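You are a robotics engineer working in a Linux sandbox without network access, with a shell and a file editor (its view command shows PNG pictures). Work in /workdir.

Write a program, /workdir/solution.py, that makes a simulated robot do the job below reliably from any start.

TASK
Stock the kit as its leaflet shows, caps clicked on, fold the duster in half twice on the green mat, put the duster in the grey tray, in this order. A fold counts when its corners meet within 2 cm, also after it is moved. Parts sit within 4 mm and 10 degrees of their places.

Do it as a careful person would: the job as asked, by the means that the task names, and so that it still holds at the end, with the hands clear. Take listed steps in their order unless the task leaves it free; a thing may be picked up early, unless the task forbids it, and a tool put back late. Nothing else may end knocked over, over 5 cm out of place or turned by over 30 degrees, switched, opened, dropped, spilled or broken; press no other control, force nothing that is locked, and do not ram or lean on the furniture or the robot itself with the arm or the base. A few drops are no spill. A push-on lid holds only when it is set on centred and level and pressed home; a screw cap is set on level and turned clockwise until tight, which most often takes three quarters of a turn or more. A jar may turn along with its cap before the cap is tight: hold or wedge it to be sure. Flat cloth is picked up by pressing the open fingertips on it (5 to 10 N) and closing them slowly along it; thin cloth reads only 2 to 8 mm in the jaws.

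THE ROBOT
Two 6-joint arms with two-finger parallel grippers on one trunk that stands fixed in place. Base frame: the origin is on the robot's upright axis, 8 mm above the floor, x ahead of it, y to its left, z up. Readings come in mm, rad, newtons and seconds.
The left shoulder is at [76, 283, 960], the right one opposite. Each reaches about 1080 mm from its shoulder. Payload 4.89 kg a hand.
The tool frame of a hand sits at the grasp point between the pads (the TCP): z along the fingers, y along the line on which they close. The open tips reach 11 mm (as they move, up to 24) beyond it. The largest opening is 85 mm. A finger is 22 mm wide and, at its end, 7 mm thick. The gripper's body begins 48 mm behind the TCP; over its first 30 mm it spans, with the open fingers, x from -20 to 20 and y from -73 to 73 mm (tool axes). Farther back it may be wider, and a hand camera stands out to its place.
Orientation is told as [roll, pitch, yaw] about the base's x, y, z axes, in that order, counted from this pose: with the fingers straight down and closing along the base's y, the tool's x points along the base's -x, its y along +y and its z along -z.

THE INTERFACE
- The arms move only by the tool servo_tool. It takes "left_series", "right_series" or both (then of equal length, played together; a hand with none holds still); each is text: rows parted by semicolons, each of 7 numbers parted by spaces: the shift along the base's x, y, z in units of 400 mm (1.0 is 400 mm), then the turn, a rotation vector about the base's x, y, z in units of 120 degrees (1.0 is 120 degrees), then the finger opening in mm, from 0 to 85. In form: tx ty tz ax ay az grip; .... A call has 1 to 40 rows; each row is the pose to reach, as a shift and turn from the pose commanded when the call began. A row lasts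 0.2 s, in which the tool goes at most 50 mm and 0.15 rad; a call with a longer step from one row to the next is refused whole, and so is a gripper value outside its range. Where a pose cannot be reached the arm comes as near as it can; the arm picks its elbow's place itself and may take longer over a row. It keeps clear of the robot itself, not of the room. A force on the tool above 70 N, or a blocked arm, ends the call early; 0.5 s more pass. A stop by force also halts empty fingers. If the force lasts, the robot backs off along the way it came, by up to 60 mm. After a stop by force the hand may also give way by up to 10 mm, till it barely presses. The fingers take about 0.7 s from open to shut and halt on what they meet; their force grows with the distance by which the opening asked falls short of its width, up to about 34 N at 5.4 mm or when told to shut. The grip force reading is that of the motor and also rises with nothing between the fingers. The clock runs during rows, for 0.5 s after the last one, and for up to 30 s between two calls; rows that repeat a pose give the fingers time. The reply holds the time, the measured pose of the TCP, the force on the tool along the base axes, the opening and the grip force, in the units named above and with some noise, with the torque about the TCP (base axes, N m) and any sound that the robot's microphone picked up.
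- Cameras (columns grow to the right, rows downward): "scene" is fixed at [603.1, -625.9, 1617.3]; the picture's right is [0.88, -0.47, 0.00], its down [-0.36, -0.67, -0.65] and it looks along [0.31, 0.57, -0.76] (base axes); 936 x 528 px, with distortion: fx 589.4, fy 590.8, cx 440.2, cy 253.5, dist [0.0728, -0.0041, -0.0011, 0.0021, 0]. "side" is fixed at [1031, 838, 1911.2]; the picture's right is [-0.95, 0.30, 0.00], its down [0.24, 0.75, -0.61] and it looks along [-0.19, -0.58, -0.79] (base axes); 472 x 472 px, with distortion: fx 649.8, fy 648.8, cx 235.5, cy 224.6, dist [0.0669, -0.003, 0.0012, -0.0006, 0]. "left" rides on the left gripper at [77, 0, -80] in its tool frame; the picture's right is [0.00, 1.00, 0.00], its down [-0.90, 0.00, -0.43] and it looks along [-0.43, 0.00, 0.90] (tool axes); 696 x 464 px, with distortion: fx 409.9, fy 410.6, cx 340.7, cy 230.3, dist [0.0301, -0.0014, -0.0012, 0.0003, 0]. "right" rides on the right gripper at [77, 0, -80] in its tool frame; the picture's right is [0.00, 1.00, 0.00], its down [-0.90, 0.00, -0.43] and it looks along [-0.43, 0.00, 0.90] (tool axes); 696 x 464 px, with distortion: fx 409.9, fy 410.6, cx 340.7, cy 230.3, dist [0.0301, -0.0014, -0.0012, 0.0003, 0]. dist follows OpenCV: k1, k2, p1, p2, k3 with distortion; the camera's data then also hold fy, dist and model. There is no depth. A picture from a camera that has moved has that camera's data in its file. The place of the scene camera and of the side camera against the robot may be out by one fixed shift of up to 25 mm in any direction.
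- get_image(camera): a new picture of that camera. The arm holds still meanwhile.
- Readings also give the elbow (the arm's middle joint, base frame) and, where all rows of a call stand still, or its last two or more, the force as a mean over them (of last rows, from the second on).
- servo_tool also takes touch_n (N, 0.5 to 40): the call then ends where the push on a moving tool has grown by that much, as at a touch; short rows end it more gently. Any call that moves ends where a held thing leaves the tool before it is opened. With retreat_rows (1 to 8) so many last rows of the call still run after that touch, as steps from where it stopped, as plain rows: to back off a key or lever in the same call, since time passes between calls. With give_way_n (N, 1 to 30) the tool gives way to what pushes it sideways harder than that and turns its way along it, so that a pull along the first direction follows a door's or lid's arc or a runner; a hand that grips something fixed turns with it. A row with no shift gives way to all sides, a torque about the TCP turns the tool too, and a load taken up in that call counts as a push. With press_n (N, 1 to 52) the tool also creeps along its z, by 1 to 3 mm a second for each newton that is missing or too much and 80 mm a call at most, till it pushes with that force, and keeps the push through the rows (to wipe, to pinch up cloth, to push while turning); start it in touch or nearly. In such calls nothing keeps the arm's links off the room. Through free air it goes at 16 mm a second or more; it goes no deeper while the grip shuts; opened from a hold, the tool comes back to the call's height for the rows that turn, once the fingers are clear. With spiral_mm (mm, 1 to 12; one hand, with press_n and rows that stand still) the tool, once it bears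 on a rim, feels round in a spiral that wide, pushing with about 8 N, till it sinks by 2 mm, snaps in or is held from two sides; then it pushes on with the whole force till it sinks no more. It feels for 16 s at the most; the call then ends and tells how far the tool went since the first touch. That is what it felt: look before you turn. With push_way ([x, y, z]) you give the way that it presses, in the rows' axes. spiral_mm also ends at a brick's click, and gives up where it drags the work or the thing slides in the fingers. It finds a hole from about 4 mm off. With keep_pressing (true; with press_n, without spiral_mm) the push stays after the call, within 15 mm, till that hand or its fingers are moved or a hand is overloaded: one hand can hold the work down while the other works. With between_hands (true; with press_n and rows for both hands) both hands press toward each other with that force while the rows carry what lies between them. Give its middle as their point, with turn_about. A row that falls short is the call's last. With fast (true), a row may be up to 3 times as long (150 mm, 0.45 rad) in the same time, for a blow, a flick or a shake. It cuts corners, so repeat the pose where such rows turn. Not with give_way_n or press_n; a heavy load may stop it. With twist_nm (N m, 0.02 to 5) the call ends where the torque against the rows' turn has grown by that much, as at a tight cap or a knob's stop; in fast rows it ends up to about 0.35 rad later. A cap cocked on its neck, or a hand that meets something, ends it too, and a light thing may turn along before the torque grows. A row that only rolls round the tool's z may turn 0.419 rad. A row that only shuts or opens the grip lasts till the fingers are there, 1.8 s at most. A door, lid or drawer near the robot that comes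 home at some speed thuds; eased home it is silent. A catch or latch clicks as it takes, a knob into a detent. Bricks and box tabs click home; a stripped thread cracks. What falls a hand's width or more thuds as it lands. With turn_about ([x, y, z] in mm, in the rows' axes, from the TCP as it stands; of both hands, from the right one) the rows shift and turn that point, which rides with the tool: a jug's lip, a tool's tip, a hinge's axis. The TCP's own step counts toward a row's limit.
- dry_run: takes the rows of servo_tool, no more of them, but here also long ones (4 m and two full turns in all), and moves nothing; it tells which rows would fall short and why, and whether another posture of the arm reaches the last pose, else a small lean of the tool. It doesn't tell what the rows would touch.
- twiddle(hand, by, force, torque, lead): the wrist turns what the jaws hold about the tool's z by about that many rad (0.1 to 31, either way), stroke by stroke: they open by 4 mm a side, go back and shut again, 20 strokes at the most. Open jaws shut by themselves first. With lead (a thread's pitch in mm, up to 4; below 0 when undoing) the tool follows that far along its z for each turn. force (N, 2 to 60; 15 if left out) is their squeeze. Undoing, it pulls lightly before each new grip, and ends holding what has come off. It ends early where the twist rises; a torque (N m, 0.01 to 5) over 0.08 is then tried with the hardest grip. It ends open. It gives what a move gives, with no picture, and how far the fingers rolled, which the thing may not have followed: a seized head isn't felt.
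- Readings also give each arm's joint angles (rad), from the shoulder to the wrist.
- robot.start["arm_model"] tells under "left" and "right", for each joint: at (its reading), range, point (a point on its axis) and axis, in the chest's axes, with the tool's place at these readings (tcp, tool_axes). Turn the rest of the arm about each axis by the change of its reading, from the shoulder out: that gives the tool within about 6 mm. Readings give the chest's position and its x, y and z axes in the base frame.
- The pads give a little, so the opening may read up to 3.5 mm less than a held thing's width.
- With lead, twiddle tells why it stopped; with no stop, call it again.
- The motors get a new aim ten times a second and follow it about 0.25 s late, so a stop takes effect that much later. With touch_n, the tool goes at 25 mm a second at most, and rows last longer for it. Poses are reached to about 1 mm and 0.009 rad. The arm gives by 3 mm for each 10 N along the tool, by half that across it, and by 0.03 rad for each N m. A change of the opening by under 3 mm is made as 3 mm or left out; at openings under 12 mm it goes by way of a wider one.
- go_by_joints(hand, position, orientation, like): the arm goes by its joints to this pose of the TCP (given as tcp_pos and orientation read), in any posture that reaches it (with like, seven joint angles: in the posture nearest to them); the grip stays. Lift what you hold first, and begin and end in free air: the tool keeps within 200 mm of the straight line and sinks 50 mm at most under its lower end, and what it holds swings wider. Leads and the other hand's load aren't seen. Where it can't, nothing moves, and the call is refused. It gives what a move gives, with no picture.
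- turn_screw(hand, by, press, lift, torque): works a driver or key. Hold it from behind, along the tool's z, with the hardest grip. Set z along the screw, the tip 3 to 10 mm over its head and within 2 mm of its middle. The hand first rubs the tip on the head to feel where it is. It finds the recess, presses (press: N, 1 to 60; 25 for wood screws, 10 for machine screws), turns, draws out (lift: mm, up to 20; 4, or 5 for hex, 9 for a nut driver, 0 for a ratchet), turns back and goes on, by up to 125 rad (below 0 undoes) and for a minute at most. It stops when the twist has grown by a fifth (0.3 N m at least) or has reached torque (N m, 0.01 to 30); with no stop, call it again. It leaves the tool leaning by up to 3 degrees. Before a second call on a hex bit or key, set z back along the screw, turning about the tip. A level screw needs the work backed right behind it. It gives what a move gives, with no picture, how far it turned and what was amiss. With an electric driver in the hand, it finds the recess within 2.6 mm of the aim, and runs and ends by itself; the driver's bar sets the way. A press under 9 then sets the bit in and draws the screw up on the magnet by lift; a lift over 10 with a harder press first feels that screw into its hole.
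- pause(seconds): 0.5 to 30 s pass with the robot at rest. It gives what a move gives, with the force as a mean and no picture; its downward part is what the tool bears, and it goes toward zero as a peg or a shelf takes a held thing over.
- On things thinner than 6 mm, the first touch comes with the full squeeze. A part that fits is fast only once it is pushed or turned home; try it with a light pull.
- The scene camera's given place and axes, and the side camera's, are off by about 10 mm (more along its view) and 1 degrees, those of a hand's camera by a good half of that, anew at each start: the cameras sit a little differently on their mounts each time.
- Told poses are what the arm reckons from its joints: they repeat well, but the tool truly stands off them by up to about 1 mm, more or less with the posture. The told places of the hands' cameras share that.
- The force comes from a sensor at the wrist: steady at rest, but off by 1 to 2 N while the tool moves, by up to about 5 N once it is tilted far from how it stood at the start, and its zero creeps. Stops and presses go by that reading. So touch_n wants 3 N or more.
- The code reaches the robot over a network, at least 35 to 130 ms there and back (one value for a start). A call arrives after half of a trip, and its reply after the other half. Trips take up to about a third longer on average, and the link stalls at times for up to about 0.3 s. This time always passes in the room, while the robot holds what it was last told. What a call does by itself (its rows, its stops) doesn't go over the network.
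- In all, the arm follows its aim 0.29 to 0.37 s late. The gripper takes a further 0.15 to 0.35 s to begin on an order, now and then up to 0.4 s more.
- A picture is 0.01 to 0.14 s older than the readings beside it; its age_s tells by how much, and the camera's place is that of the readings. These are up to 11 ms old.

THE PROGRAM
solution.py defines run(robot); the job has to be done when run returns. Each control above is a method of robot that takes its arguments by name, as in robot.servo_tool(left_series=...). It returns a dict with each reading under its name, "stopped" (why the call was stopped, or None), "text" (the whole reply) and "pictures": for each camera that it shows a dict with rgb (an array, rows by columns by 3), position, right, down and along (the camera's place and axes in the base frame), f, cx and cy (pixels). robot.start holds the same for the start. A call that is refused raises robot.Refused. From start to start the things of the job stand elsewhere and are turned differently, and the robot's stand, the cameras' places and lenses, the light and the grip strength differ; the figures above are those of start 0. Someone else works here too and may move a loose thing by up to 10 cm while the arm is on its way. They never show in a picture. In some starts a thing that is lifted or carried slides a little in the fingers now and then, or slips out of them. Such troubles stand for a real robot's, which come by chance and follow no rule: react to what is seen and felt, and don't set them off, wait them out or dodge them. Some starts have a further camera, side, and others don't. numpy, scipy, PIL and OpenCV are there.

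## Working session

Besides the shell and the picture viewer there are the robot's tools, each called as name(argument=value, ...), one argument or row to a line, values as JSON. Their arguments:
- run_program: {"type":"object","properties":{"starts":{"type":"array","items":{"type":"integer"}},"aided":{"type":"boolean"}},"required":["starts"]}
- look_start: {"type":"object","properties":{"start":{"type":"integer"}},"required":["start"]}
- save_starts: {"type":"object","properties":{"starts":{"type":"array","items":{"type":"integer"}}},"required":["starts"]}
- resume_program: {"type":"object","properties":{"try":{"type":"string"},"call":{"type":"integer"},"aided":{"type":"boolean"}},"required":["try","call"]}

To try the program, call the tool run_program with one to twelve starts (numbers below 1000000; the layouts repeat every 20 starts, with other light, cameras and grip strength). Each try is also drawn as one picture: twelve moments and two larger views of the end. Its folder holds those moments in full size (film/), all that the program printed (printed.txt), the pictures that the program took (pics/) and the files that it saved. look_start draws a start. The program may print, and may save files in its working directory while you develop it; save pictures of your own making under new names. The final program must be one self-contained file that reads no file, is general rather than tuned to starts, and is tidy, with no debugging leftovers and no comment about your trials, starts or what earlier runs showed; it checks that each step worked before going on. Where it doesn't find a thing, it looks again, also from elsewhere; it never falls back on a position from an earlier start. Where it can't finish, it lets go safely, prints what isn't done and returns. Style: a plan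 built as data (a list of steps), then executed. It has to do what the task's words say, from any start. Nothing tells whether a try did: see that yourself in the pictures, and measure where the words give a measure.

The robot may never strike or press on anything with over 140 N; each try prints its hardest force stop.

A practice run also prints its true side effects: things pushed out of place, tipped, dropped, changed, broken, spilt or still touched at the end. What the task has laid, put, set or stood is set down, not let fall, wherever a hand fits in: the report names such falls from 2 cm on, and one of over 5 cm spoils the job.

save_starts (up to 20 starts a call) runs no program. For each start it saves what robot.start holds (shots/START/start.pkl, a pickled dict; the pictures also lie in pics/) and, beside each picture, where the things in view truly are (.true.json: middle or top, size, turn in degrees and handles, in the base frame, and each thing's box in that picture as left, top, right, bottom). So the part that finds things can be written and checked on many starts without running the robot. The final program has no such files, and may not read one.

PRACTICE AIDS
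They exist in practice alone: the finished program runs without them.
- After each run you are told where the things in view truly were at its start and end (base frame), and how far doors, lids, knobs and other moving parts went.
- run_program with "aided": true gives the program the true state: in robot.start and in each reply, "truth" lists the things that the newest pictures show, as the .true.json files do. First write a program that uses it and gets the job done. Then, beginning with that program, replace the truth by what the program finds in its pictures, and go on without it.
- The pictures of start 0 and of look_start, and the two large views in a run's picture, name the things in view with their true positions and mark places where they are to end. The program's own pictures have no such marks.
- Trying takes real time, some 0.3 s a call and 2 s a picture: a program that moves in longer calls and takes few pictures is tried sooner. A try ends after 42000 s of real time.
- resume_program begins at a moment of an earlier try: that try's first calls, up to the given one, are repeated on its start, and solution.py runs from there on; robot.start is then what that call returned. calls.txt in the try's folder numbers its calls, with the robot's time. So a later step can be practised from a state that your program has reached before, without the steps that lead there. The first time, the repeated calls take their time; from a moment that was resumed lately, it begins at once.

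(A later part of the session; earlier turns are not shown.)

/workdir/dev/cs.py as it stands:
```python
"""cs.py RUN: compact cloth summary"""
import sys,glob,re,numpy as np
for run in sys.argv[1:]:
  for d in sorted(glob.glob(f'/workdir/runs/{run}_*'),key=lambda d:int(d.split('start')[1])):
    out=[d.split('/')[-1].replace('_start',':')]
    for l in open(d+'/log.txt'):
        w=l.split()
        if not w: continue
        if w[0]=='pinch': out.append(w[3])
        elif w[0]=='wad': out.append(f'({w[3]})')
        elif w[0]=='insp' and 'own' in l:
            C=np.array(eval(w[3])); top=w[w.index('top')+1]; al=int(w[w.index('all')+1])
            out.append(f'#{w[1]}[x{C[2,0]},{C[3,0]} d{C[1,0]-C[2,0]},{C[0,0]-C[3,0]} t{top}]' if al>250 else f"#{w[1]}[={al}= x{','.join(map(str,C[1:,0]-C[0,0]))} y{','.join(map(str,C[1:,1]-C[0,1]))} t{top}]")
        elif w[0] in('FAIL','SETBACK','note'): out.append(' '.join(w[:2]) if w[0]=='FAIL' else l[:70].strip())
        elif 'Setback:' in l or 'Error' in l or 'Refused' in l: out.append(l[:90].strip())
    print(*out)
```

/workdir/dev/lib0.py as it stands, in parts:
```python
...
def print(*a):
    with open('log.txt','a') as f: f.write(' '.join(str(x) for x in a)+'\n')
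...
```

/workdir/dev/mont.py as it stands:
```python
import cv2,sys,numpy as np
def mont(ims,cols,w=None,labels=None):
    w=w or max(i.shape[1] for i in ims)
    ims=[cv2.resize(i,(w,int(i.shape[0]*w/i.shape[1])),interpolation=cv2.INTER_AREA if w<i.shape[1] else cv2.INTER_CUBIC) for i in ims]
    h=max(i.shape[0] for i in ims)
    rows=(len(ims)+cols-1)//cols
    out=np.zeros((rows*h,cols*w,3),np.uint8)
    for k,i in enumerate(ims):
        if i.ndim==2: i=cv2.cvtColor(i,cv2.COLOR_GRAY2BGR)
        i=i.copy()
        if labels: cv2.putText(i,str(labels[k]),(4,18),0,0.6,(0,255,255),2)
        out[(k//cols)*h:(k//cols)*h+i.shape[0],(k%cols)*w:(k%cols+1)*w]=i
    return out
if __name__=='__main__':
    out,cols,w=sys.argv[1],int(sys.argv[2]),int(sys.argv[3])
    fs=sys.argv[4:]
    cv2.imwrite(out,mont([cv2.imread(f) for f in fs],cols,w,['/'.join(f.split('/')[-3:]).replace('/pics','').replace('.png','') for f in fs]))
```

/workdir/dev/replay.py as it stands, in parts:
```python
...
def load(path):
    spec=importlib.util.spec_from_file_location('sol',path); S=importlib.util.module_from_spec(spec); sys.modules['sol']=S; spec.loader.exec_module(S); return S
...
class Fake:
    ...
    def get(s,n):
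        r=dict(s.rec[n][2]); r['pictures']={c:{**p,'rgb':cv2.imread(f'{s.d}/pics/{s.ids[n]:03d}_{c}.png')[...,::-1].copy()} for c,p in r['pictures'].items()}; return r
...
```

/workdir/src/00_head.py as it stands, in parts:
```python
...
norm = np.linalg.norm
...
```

```bash
cd /workdir/dev && python3 cs.py 036 037 038; cat ../runs/038*start5/log.txt | cut -c1-220; cat calls.py pics.py zoom.py state.py st.py; ls ../runs/038*start5/pics | tr '\n' ' '
```

```text
036:18
037:5
038:2 3.5 2.9 #64[x-202,-192 d4,-4 t17] note p 10.0 4.4 4.8 #95[=16= x4,7,6 y-14,-14,-8 t17] (7.3) (6.4) (6.8) 5.9 4.0 #128[=11= x5,8,7 y-8,-8,-4 t21]
038:5 2.4 2.7 #64[x-203,-196 d-1,-1 t14] note p 9.25 2.7 note p 8.0 note p 8.75 note p 9.125 note p 9.25 note p 10.75 3.6 4.1 #136[=29= x3,11,12 y-14,-26,-23 t30] 3.6 (20.7) 4.1 #164[=28= x4,20,15 y0,-12,-12 t35]
038:10 3.3 2.7 #64[x-202,-202 d-1,3 t13] note p 9.5 2.7 (6.9) (7.5) 2.4 #101[=18= x6,-1,-11 y-8,-9,-7 t27] 2.4 3.6 #125[=15= x7,5,-5 y-3,-14,-8 t21]
038:13 2.8 3.1 #64[x-204,-201 d3,2 t14] note p 11.5 3.8 4.9 #95[=13= x3,5,3 y-12,-13,-9 t19] (6.6) (7.3) (6.6) 5.6 3.8 #128[=9= x4,6,3 y-6,-5,-4 t23]
038:18 2.6 2.6 #64[x-199,-198 d-1,-2 t23] note p 11.5 3.3 5.3 #95[=16= x0,0,-12 y-13,-15,-7 t27] 4.3 2.6 #119[=13= x-3,-2,-13 y-3,-9,-4 t29]
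cal right [542.79 397.32 733.32] [ 5.78 -3.58 -0.14  5.09  9.48 -2.07] [1.03 1.04 1.12] [ 0.79  0.32 -0.68] -0.5
cal left [541.47 396.62 733.75] [-0.28  6.35 -4.13  8.09 -1.05 -3.04] [1.02 1.08 1.19] [-0.53 -0.38 -0.25] -0.4
find 31 [-0.4 -2.1 -0.2] 412 322 own [[-189,117,2],[-125,-204,1],[201,-126,1],[140,169,1]] f1 334 336 all 460 top 23 open 0.97 sides [324,333,299,330] err [[2,-3],[1,0],[-2,0],[-2,-2]]
 pinch 37 left 2.4 [-160.  110.    0.]
 pinch 43 right 2.7 [-100. -188.    0.]
insp 64 own [[-197,205,3],[-204,-129,3],[-203,-128,1],[-196,202,1]] f1 4 2 all 334 top 14 open 0.5 sides [333,161,327,159] err [[4,-1],[1,0],[-3,-1],[0,-3]]
note p 9.25
 pinch 71 left 2.7 [-202.   38.    0.]
note p 8.0
note p 8.75
note p 9.125
note p 9.25
note p 10.75
 pinch 112 left 3.6 [-202.   38.    0.]
 pinch 122 right 4.1 [-52.  31.   0.]
insp 136 own [[-168,57,1],[-165,43,6],[-157,31,3],[-156,34,1]] f1 26 15 all 29 top 30 open 0.26 sides [179,152,171,157] err [[4,5],[1,0],[6,-3],[2,1]]
 pinch 143 left 3.6 [-145.  186.    0.]
  wad 150 right 20.7
     ! 153 stopped in row 2 (right hand): the held thing left the tool; the commanded pose is now the measured one
 pinch 154 right 4.1 [-13. 175.   0.]
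insp 164 own [[-146,258,5],[-142,258,12],[-126,246,21],[-131,246,16]] f1 22 22 all 28 top 35 open 0.27 sides [185,159,165,162] err [[2,1],[18,-15],[7,1],[4,1]]
DONE
import sys; from replay import *
for job in sys.argv[1:]:
    rec=pickle.load(open(rundir(job)+'/rec.pkl','rb')); print(job)
    for rng in job.split(':')[2].split(','):
      a,b=(list(map(int,rng.split('-')))*2)[:2]
      for n in range(a,min(b+1,len(rec))):
        name,kw,r=rec[n]
        if name!='servo_tool': continue
        print(n,r['time_s'],{k:v for k,v in kw.items() if k.endswith('_n') or 'spiral' in k} or '',*(f"{h[0]}{kw[h+'_series'].count(';')+1} {r[h+'_tcp_pos']} F{r[h+'_ft_force']} w{r[h+'_gripper_width']}".replace(', ',',') for h in ('left','right') if h+'_series' in kw),(r['stopped'] or '')[:32])
"""pics.py COLS WIDTH RUN:START:from-to ... -> /tmp/m.png of the pictures taken in those calls"""
import sys; from replay import *
ims=[];labs=[]
for job in sys.argv[3:]:
    f=Fake(rundir(job))
    for rng in job.split(':')[2].split(','):
        a,b=(list(map(int,rng.split('-')))*2)[:2]
        for n in sorted(f.ids):
            if a<=n<=b:
                for c,p in f.get(n)['pictures'].items(): ims.append(p['rgb'][...,::-1]); labs.append(f"{job.split(':')[1]}:{n} {c[0]}")
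cv2.imwrite('/tmp/m.png',mont(ims,int(sys.argv[1]),int(sys.argv[2]),labs))
"""zoom.py COLS WIDTH x0,y0,x1,y1 RUN:START:a-b ..."""
import sys; from replay import *
ims=[];labs=[]; x0,y0,x1,y1=map(int,sys.argv[3].split(','))
for job in sys.argv[4:]:
    f=Fake(rundir(job))
    for rng in job.split(':')[2].split(','):
        a,b=(list(map(int,rng.split('-')))*2)[:2]
        for n in sorted(f.ids):
            if a<=n<=b:
                for c,p in f.get(n)['pictures'].items(): ims.append(np.uint8(255*(p['rgb'][y0:y1,x0:x1,::-1]/255)**.7)); labs.append(f"{job.split(':')[1]}:{n} {c[0]}")
cv2.imwrite('/tmp/m.png',mont(ims,int(sys.argv[1]),int(sys.argv[2]),labs))
"""state.py RUN:START:CALL ... -> dev/st.py with rig/duster state at those calls"""
import sys; from replay import *
out={}
for job in sys.argv[1:]:
    d=rundir(job); n=int(job.split(':')[2]); S=load(d+'/solution.py'); S.G['replay']=True; S.log=lambda *a:None
    box={}
    S.after(S.Duster,'__init__')(lambda r,dd,rig,kit,*a: box.update(d=dd,kit=kit))
    f=Fake(d,n)
    try: S.run(f)
    except End: pass
    D=box['d']; r=D.rig; L=lambda a:np.round(a,5).tolist(); P=lambda p:(L(p.p),L(S.Rotation.from_matrix(p.R).as_rotvec()))
    out[job]=dict(key=L(r.reply['right_tcp_pos']),mat=P(D.mat),kit=P(box['kit']),corners=L(D.corners),size=L(D.size),trim={h:L(v) for h,v in r.trim.items()},gain={h:L(v) for h,v in r.gain.items()},mount={h:P(v) for h,v in r.mount.items()},opening={h:float(v) for h,v in r.opening.items()})
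open('/workdir/dev/st.py','w').write('STATES='+repr(out)+'''
def resume(robot):
    s=min(STATES.values(),key=lambda s:norm(np.subtract(s['key'],robot.start['right_tcp_pos']))); P=lambda a:Pose(np.array(a[0]),turn(a[1]))
    rig=Rig.__new__(Rig); rig.robot=robot; rig.reply=robot.start; rig.clicked=False; rig.opening=s['opening']
    rig.trim={h:np.array(v) for h,v in s['trim'].items()}; rig.gain={h:np.array(v) for h,v in s['gain'].items()}; rig.mount={h:P(v) for h,v in s['mount'].items()}
    d=Duster(rig,P(s['mat'])); d.corners=np.array(s['corners']); d.size=s['size']; d.mat_size=412
    return rig,d,P(s['kit'])
''')
STATES={'035:18:52': {'key': [509.5, -167.3, 775.8], 'mat': ([643.46067, -26.73027, 743.81957], [0.0, 0.0, 0.16421]), 'kit': ([522.50204, 318.72318, 743.81957], [0.0, 0.0, 0.16694]), 'corners': [[438.63822, 80.73258, 743.81957], [548.58059, -224.90638, 743.81957], [856.20694, -99.43017, 743.81957], [753.63796, 180.06241, 743.81957]], 'size': 321.26304, 'trim': {'left': [-0.60553, -2.04244, 0.11627, -6.02187, 7.7319, -0.49176], 'right': [-2.2125, -0.60221, 1.51562, -0.98641, -8.82647, -8.64701]}, 'gain': {'left': [1.1022900342941284, 1.0592800378799438, 1.054260015487671], 'right': [1.077970027923584, 1.0297800302505493, 1.030269980430603]}, 'mount': {'left': ([77.13865, -0.5, -80.75444], [-0.35048, -0.34944, 1.54211]), 'right': ([76.23845, -0.63829, -80.85408], [-0.34848, -0.3498, 1.54191])}, 'opening': {'left': 0.0, 'right': 0.0}}, '032:5:52': {'key': [543.7, -92.4, 766.4], 'mat': ([688.51003, 61.05883, 734.01974], [0.0, 0.0, 0.23309]), 'kit': ([541.20621, 396.62164, 734.01974], [0.0, 0.0, 0.23672]), 'corners': [[480.09491, 127.20743, 734.01974], [617.76249, -166.94837, 734.01974], [912.83187, -13.647, 734.01974], [784.31969, 254.93189, 734.01974]], 'size':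 321.24594, 'trim': {'left': [-0.33191, 6.39808, -4.15387, 8.62391, -0.69445, -3.21006], 'right': [5.73554, -3.55648, -0.16073, 5.42488, 9.79233, -2.26524]}, 'gain': {'left': [1.0196800231933594, 1.0765199661254883, 1.1957999467849731], 'right': [1.0250300168991089, 1.0384299755096436, 1.1167999505996704]}, 'mount': {'left': ([77.2, -0.438, -81.00104], [-0.34598, -0.35127, 1.54183]), 'right': ([76.29885, -0.6526, -80.9], [-0.34761, -0.35047, 1.54081])}, 'opening': {'left': 0.0, 'right': 0.0}}, '035:13:64': {'key': [820.5, -223.8, 1012.4], 'mat': ([843.48091, -265.37571, 725.38872], [0.0, 0.0, -0.17895]), 'kit': ([845.33678, 100.39551, 725.38872], [0.0, 0.0, -0.17713]), 'corners': [[686.55287, -31.10814, 725.38872], [619.72208, -352.82563, 725.38872], [776.48553, -387.77516, 725.38872], [840.36587, -65.5147, 725.38872]], 'size': 320.99184, 'trim': {'left': [-0.90213, -0.85215, -2.83, 11.19247, 5.4206, -0.3438], 'right': [-2.3256, 0.25423, -4.59106, -2.11375, -0.74986, -0.44791]}, 'gain': {'left': [1.1352299451828003, 1.0794099569320679, 1.1217999458312988], 'right': [0.8663899898529053, 0.8391500115394592, 0.8765900135040283]}, 'mount': {'left': ([77.3, -0.6, -81.1], [-0.34874, -0.34834, 1.54364]), 'right': ([76.19905, -0.5524, -80.6], [-0.34809, -0.34804, 1.54252])}, 'opening': {'left': 44.0, 'right': 85.0}}, '035:5:64': {'key': [652.7, 90.9, 1020.8], 'mat': ([688.99183, 60.28222, 733.87977], [0.0, 0.0, 0.23513]), 'kit': ([541.37625, 396.58663, 733.87977], [0.0, 0.0, 0.23604]), 'corners': [[446.67793, 210.1329, 733.87977], [521.75742, -109.70389, 733.87977], [681.49223, -74.52873, 733.87977], [607.8638, 239.48616, 733.87977]], 'size': 321.38361, 'trim': {'left': [-0.21115, 6.39893, -4.14365, 8.56394, -1.56254, -2.89876], 'right': [5.88157, -3.59193, -0.13146, 5.09671, 8.76516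, -1.90882]}, 'gain': {'left': [1.0225600004196167, 1.0809400081634521, 1.1962300539016724], 'right': [1.0210200548171997, 1.0365899801254272, 1.1158699989318848]}, 'mount': {'left': ([77.2, -0.438, -81.00104], [-0.34598, -0.35127, 1.54183]), 'right': ([76.29885, -0.6526, -80.9], [-0.34761, -0.35047, 1.54081])}, 'opening': {'left': 44.0, 'right': 85.0}}, '035:27:64': {'key': [577.5, -188.3, 1028.8], 'mat': ([603.01236, -227.21507, 740.98179], [0.0, 0.0, -0.16538]), 'kit': ([598.22589, 139.02808, 740.98179], [0.0, 0.0, -0.16083]), 'corners': [[434.81639, 0.50432, 740.98179], [378.78323, -320.14001, 740.98179], [537.48609, -353.20662, 740.98179], [593.54889, -23.4382, 740.98179]], 'size': 320.74634, 'trim': {'left': [-1.6034, -2.95248, 11.12231, 5.14766, -1.79107, 7.2765], 'right': [-3.15971, 2.23886, 12.05821, 4.98414, 1.91917, -2.31535]}, 'gain': {'left': [1.1184200048446655, 1.076990008354187, 1.1118899583816528], 'right': [1.0174599885940552, 1.0036900043487549, 1.0707600116729736]}, 'mount': {'left': ([77.20165, -0.7456, -81.0], [-0.35007, -0.34873, 1.54314]), 'right': ([76.3, -0.2, -80.4], [-0.34848, -0.34833, 1.54299])}, 'opening': {'left': 44.0, 'right': 85.0}}, '035:10:64': {'key': [670.7, -401.0, 1032.7], 'mat': ([692.28419, -442.4738, 744.68924], [0.0, 0.0, -0.21337]), 'kit': ([707.67842, -77.45588, 744.68924], [0.0, 0.0, -0.21337]), 'corners': [[538.63573, -202.97519, 744.68924], [468.08819, -523.82453, 744.68924], [623.60822, -564.19801, 744.68924], [695.08195, -238.94503, 744.68924]], 'size': 321.52219, 'trim': {'left': [0.19911, -1.78505, -0.74053, 10.29395, 2.86807, 8.12644], 'right': [0.68685, 2.82196, -3.11482, 2.3593, -0.86818, 9.3295]}, 'gain': {'left': [1.2495800256729126, 1.1820100545883179, 1.1858199834823608], 'right': [1.0056400299072266, 1.0061299800872803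, 1.031999945640564]}, 'mount': {'left': ([76.93741, -0.6771, -81.05404], [-0.34824, -0.3483, 1.54363]), 'right': ([76.3, -0.3, -80.8], [-0.34777, -0.34955, 1.54393])}, 'opening': {'left': 44.0, 'right': 85.0}}}
def resume(robot):
    s=min(STATES.values(),key=lambda s:norm(np.subtract(s['key'],robot.start['right_tcp_pos']))); P=lambda a:Pose(np.array(a[0]),turn(a[1]))
    rig=Rig.__new__(Rig); rig.robot=robot; rig.reply=robot.start; rig.clicked=False; rig.opening=s['opening']
    rig.trim={h:np.array(v) for h,v in s['trim'].items()}; rig.gain={h:np.array(v) for h,v in s['gain'].items()}; rig.mount={h:P(v) for h,v in s['mount'].items()}
    d=Duster(rig,P(s['mat'])); d.corners=np.array(s['corners']); d.size=s['size']; d.mat_size=412
    return rig,d,P(s['kit'])
000_left.json 000_left.png 000_right.json 000_right.png 000_scene.json 000_scene.png 000_side.json 000_side.png 005_left.json 005_left.png 010_right.json 010_right.png 014_right.json 014_right.png 017_right.json 017_right.png 022_left.json 022_left.png 026_left.json 026_left.png 030_left.json 030_left.png 035_right.json 035_right.png 038_right.json 038_right.png 042_left.json 042_left.png 050_right.json 050_right.png 062_left.json 062_left.png 064_right.json 064_right.png 078_right.json 078_right.png 081_right.json 081_right.png 086_left.json 086_left.png 094_left.json 094_left.png 102_left.json 102_left.png 110_left.json 110_left.png 118_left.json 118_left.png 126_left.json 126_left.png 134_left.json 134_left.png 141_left.json 141_left.png 145_right.json 145_right.png 153_left.json 153_left.png 162_right.json 162_right.png 165_right.json 165_right.png 170_left.json 170_left.png 178_right.json 178_right.png 194_right.json 194_right.png 197_right.json 197_right.png 
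```

```bash
cd /workdir/dev && python3 pics.py 4 440 038:5:64-164
```

```text
(no output)
```

View /tmp/m.png

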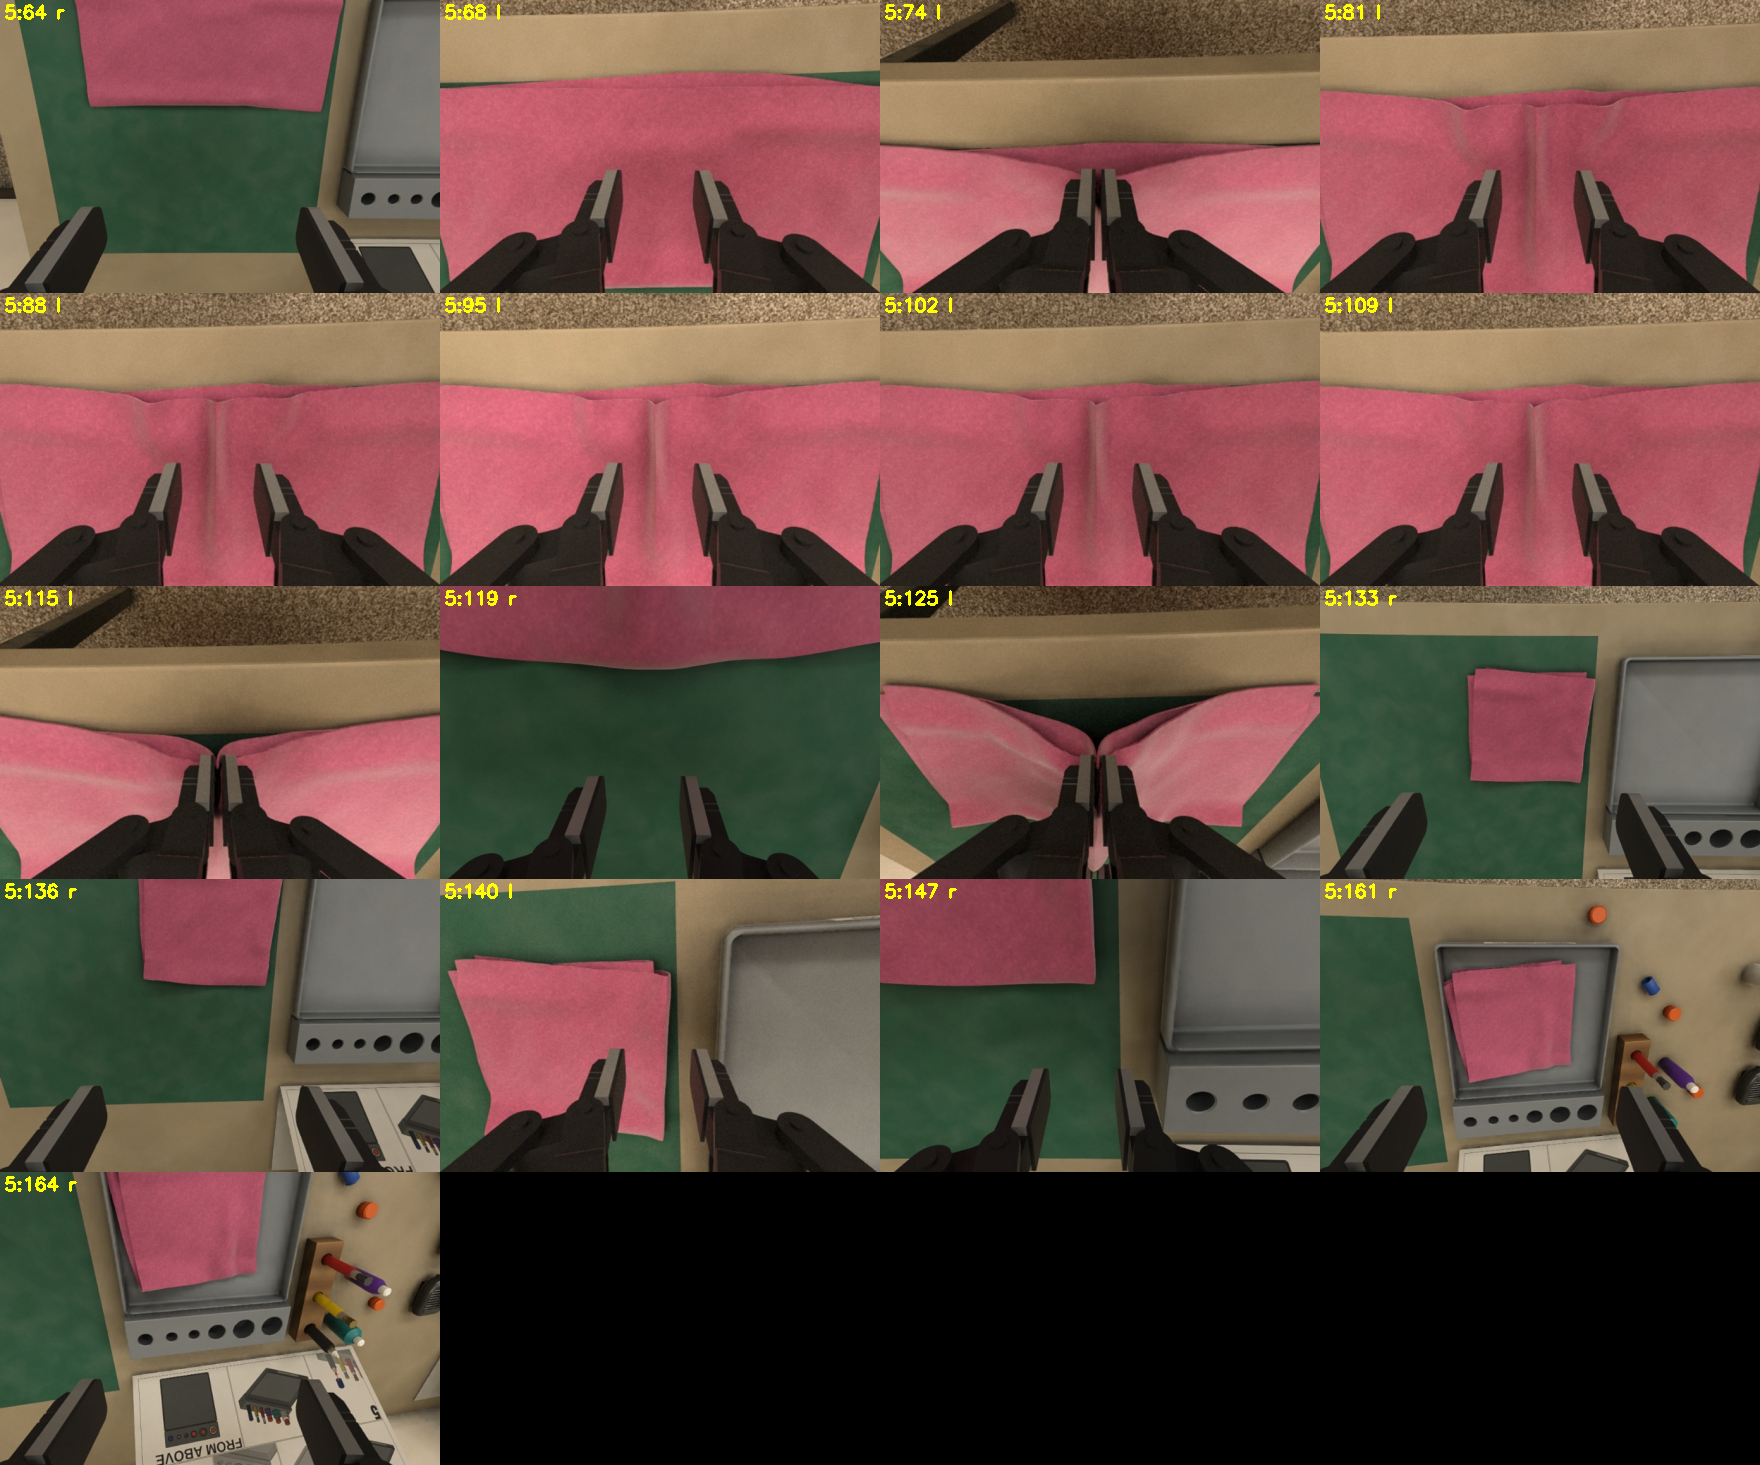

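```bash
cd /workdir/runs && ls | tail -50 | tr '\n' ' '; for r in 031 032 033 034 035 036 037; do d=$(ls -d ${r}_* | head -1); echo "=== $d"; awk '/def take_open_side|def take_middle/{f=1} /def fold_again|def take_spine|def lay/{f=0} f' $d/solution.py | grep -E "turn\(|pinch\(" | cut -c1-170; done; cd ../dev; python3 cs.py 031 032 033 034 035 | cut -c1-200
```

```text
021_start3 022_start10 022_start18 022_start2 022_start6 022_start7 022_start9 023_start22 023_start24 023_start27 023_start29 024_start27 025_start24 027_start13 027_start14 027_start15 027_start18 028_start14 029_start13 030_start14 031_start10 031_start13 031_start15 031_start18 031_start27 031_start5 032_start13 032_start15 032_start18 032_start27 032_start5 033_start15 034_start10 034_start13 034_start15 034_start18 034_start27 034_start5 035_start10 035_start13 035_start18 035_start27 035_start5 036_start18 037_start5 038_start10 038_start13 038_start18 038_start2 038_start5 === 031_start10
        leant = tool_at("left", Pose(near + 35 * ahead, turn(-leftward * LEAN_AWAY) @ upright), 36, leftward).R
        shot = self.look_from("left", Pose(near + 40 * ahead + 60 * Z, turn(leftward * 0.15) @ upright))
        left = self.pinch("left", Pose(edge_near(shot, near, -ahead) + 11 * ahead, leant))
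        return self.couple(left, self.pinch("right", Pose(edge_near(shot, far, ahead) - 9 * ahead, upright)))
=== 032_start13
        shot = self.look_from("left", Pose(near + 40 * ahead + 60 * Z, turn(leftward * 0.15) @ upright))
        leant = [tool_at("left", Pose(near, turn(-leftward * lean) @ upright), 36, leftward).R
        left = Pose(self.pinch("left", Pose(near, leant[0])).p, leant[1])
        return self.couple(left, self.pinch("right", Pose(edge_near(shot, far, ahead) - 9 * ahead, upright)))
=== 033_start15
        shot = self.look_from("left", Pose(near + 40 * ahead + 60 * Z, turn(leftward * 0.15) @ upright))
        leant = [tool_at("left", Pose(near, turn(-leftward * lean) @ upright), 36, leftward).R
        left = Pose(self.pinch("left", Pose(near, leant[0])).p, leant[1])
        return self.couple(left, self.pinch("right", Pose(edge_near(shot, far, ahead) - 9 * ahead, upright)))
=== 034_start10
        shot = self.look_from("left", Pose(near + 40 * ahead + 60 * Z, turn(leftward * 0.15) @ upright))
        leant = [tool_at("left", Pose(near, turn(-leftward * lean) @ upright), 36, leftward).R
        left = Pose(self.pinch("left", Pose(near, leant[0])).p, leant[1])
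        return self.couple(left, self.pinch("right", Pose(edge_near(shot, far, ahead) - 9 * ahead, upright)))
=== 035_start10
        leant = tool_at("left", Pose(middle, turn(-leftward * 0.2) @ axes @ DOWN), 36, leftward).R
            shot = self.look_from("left", Pose(middle + 40 * ahead + 60 * Z, turn(leftward * 0.15) @ axes @ DOWN))
                tips = self.pinch("left", Pose(middle + max(gap - 1, 9) * ahead, leant))
        left = Pose(near, tool_at("left", Pose(near, turn(-leftward * LEAN_AWAY) @ upright), 36, leftward).R)
        return self.couple(left, self.pinch("right", Pose(edge_near(shot, far, ahead) - 9 * ahead, upright)))
=== 036_start18
        leant = tool_at("left", Pose(middle, turn(-leftward * 0.2) @ axes @ DOWN), 36, leftward).R
            shot = self.look_from("left", Pose(middle + 40 * ahead + 60 * Z, turn(leftward * 0.15) @ axes @ DOWN))
                tips = self.pinch("left", Pose(middle + max(gap - 1, 9) * ahead, leant))
        left = Pose(near, tool_at("left", Pose(near, turn(-leftward * LEAN_AWAY) @ upright), 36, leftward).R)
        return self.couple(left, self.pinch("right", Pose(edge_near(shot, far, ahead) - 9 * ahead, upright)))
=== 037_start5
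        leant = tool_at("left", Pose(middle, turn(-leftward * 0.2) @ axes @ DOWN), 36, leftward).R
            shot = self.look_from("left", Pose(middle + 40 * ahead + 60 * Z, turn(leftward * 0.15) @ axes @ DOWN))
                tips = self.pinch("left", Pose(middle + max(gap - 1, 9) * ahead, leant))
        left = Pose(near, tool_at("left", Pose(near, turn(-leftward * LEAN_AWAY) @ upright), 36, leftward).R)
        return self.couple(left, self.pinch("right", Pose(edge_near(shot, far, ahead) - 9 * ahead, upright)))
031:5 2.4 2.4 #63[x-192,-194 d-1,-3 t11] 3.2 6.8 #110[=44= x41,20,5 y-12,-11,-6 t28] 2.7 FAIL 119 <run_path>.Setback: a hand was held up: None
031:10 2.7 2.4 #63[x-190,-192 d-4,-1 t11] 3.3 6.9 #95[=10= x-2,-8,-7 y-5,-2,-1 t17] 6.9 FAIL 104 <run_path>.Setback: a hand was held up: None
031:13 2.8 2.8 #63[x-193,-193 d-1,3 t12] 4.5 2.1 #95[=26= x-8,-26,-21 y-7,-2,-1 t31] 3.1 FAIL 104 <run_path>.Setback: a hand was held up: None
031:15 2.7 4.1 #63[x-192,-193 d3,-1 t13] 2.7 6.5 FAIL 87 <run_path>.Setback: the duster has slipped out
031:18 2.3 2.3 #63[x-191,-195 d-3,4 t16] 14.5 6.3 #95[=12= x-7,-10,-9 y-6,-6,-6 t27] 6.3 FAIL 104 <run_path>.Setback: a hand was held up: None
031:27 3.7 2.3 FAIL 48 <run_path>.Setback: the duster's corner is not where it should be
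032:5 2.7 2.7 #64[x-220,-212 d1,0 t24] 2.4 2.0 #92[=43= x-14,-41,-27 y-17,-6,-15 t32] 6.5 3.6 #119[=53= x-18,-17,-16 y17,46,-7 t36]
032:13 2.8 2.4 #64[x-218,-212 d-1,-3 t21] 3.5 1.8 #92[=28= x23,8,9 y4,6,-19 t29] 7.3 7.3 #119[=27= x17,11,2 y-16,-7,-4 t25]
032:15 4.1 3.5 #64[x-214,-206 d2,-6 t14] 4.1 4.3 #92[=14= x8,7,6 y-11,-8,-8 t17] 9.7 3.5 #119[=11= x-8,-10,-8 y4,-4,-2 t21]
032:18 2.6 2.6 #64[x-222,-207 d1,-8 t24] 2.3 2.3 #92[=29= x7,11,4 y15,10,-13 t29] 10.6 3.6 #119[=140= x-8,-2,-16 y1,-109,-138 t36]
032:27 3.7 2.8 #64[x-222,-209 d3,-4 t13] 6.0 7.1 #92[=25= x7,7,-1 y21,20,-2 t31] 9.9 3.9 #119[=197= x33,5,-15 y19,-162,-172 t49]Traceback (most recent call last):
  File "/workdir/dev/cs.py", line 6, in <module>
    for l in open(d+'/log.txt'):
             ~~~~^^^^^^^^^^^^^^
FileNotFoundError: [Errno 2] No such file or directory: '/workdir/runs/033_start15/log.txt'
```

```bash
cd /workdir && python3 - <<'E'
import json,glob,numpy as np
for s in list(range(20))+list(range(40,46)):
    for f in glob.glob(f'shots/{s}/pics/*.true.json')+glob.glob(f'shots/{s}/*.true.json'):
        T=json.load(open(f)); T=T if isinstance(T,list) else T.get('things',T)
        d=[t for t in T if t['name']=='duster']
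        if d:
            C=np.array(d[0]['own_corners']); print(s,np.linalg.norm(C-np.roll(C,-1,0),axis=1).round().astype(int).tolist(),d[0]['lies_open'],end=' | '); break
E
grep -h "^find" runs/03[1-8]*/log.txt | sed 's/.*sides/sides/' | cut -c1-24 | tr '\n' ' '; cat dev/replay.py
```

```text
0 [327, 335, 301, 333] 0.97 | 1 [327, 336, 302, 334] 0.96 | 2 [327, 335, 301, 333] 0.96 | 3 [328, 335, 301, 333] 0.96 | 4 [327, 335, 301, 333] 0.96 | 5 [327, 336, 301, 334] 0.97 | 6 [328, 335, 301, 334] 0.96 | 7 [328, 336, 301, 333] 0.97 | 8 [328, 335, 301, 334] 0.97 | 9 [327, 335, 302, 333] 0.96 | 10 [327, 335, 302, 333] 0.96 | 11 [327, 335, 301, 333] 0.97 | 12 [328, 335, 302, 334] 0.97 | 13 [327, 336, 302, 333] 0.97 | 14 [327, 335, 302, 333] 0.96 | 15 [328, 336, 301, 333] 0.96 | 16 [327, 335, 301, 333] 0.97 | 17 [327, 336, 302, 333] 0.97 | 18 [327, 336, 301, 334] 0.96 | 19 [328, 335, 302, 333] 0.97 | 40 [327, 335, 301, 333] 0.97 | 41 [327, 336, 302, 334] 0.96 | 42 [327, 335, 301, 333] 0.96 | 43 [328, 336, 301, 333] 0.96 | 44 [327, 335, 301, 333] 0.96 | 45 [327, 336, 301, 334] 0.97 | sides [324,330,298,330]  sides [323,332,299,329]  sides [324,334,300,333]  sides [325,333,298,329]  sides [324,333,297,328]  sides [324,332,299,328]  sides [325,332,297,330]  sides [325,334,298,331]  sides [325,334,298,330]  sides [324,333,297,330]  sides [325,333,298,330]  sides [324,333,298,330]  sides [324,333,297,330]  sides [325,335,300,331]  sides [324,332,298,331]  sides [324,333,297,330]  sides [326,333,298,330]  sides [325,332,298,330]  sides [324,333,298,329]  sides [325,332,298,330]  sides [326,332,297,328]  sides [324,334,298,330]  sides [324,332,298,330]  sides [325,332,298,329]  sides [325,332,298,329]  sides [324,333,298,329]  sides [324,333,299,330]  """replay.py RUN [calls to dump fits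 at...]: replays a recorded run through solution.py (or the run's own with OWN=1)."""
import sys,os,pickle,glob,cv2,numpy as np,importlib.util
sys.path.insert(0,'/workdir/dev')
from mont import mont
def load(path):
    spec=importlib.util.spec_from_file_location('sol',path); S=importlib.util.module_from_spec(spec); sys.modules['sol']=S; spec.loader.exec_module(S); return S
class End(BaseException): pass
class Fake:
    class Refused(Exception): pass
    def __init__(s,d,last=10**9):
        s.d=d; s.rec=pickle.load(open(d+'/rec.pkl','rb')); s.n=0; s.ids=dict(zip([n for n,r in enumerate(s.rec) if r[2]['pictures']],sorted({int(os.path.basename(f).split('_')[0]) for f in glob.glob(d+'/pics/*.png')}))); s.start=s.get(0); s.last=last
    def get(s,n):
        r=dict(s.rec[n][2]); r['pictures']={c:{**p,'rgb':cv2.imread(f'{s.d}/pics/{s.ids[n]:03d}_{c}.png')[...,::-1].copy()} for c,p in r['pictures'].items()}; return r
    def __getattr__(s,name):
        def call(**kw):
            s.n+=1
            if s.n>=len(s.rec) or s.n>s.last or s.rec[s.n][0]!=name: raise End(s.n)
            return s.get(s.n)
        return call
def overlay(S,model,images,n0,n1,scale=3):
    out={}
    for (rgb,mask),a,b in zip(images,model(n0),model(n1)):
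        if id(rgb) not in out: out[id(rgb)]=[cv2.resize((np.clip(rgb,0,1)**.7*255).astype(np.uint8)[...,::-1],None,fx=scale,fy=scale,interpolation=cv2.INTER_CUBIC),[]]
        im,pts=out[id(rgb)]
        m=cv2.resize(np.nan_to_num(mask),None,fx=scale,fy=scale)>.5; near=np.zeros(m.shape,np.uint8); h=cv2.convexHull((b*scale+1).astype(np.int32)); cv2.fillConvexPoly(near,h,1); cv2.polylines(near,[h],True,1,30)
        im[(cv2.morphologyEx(m.astype(np.uint8),cv2.MORPH_GRADIENT,np.ones((2,2)))>0)&(near>0)]=(255,255,0)
        cv2.polylines(im,[h],True,(0,255,0),1)
        for p in S.match_outline(rgb,mask,b,2)[2]: cv2.circle(im,tuple((p*scale+1).round().astype(int)),2,(0,0,255),-1)
        pts.append(b*scale)
    res=[]
    for im,pts in out.values():
        p=np.clip(np.vstack(pts),0,im.shape[1::-1]); c=(p.min(0)+p.max(0))/2; r=max(np.ptp(p,axis=0).max()/2+40,120)
        res.append(cv2.getRectSubPix(im,(int(2*r),int(2*r)),tuple(map(float,c))))
    return res
def rundir(a): return glob.glob(f'/workdir/runs/{a.split(":")[0].zfill(3)}_start{a.split(":")[1]}')[0]
if __name__=='__main__':
    ims=[]
    for job in sys.argv[1:]:
        d=rundir(job); at=[int(x) for x in job.split(':')[2].split(',')] if job.count(':')>1 else []
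        ids=sorted(Fake(d).ids); at=[max(i for i in ids if i<=a) for a in at]
        S=load(d+'/solution.py' if os.environ.get('OWN') else '/workdir/solution.py'); S.G['replay']=True
        if not os.environ.get('V'): 
            S.log=lambda *a: print(*a) if (not at or S.G['n'] in at) else None
        old=S.fit_outlines
        def new(model,images,spread,*a,old=old,S=S,at=at,**k):
            r=old(model,images,spread,*a,**k)
            if S.G['n'] in at: ims.extend(overlay(S,model,images,np.zeros(len(spread)),r[0])); print(S.G['n'],r)
            return r
        S.fit_outlines=new
        try: S.run(Fake(d,max(at) if at else 10**9))
        except End as e: print('end',e)
    if ims: cv2.imwrite('/tmp/m.png',mont(ims,min(len(ims),3),600))
```

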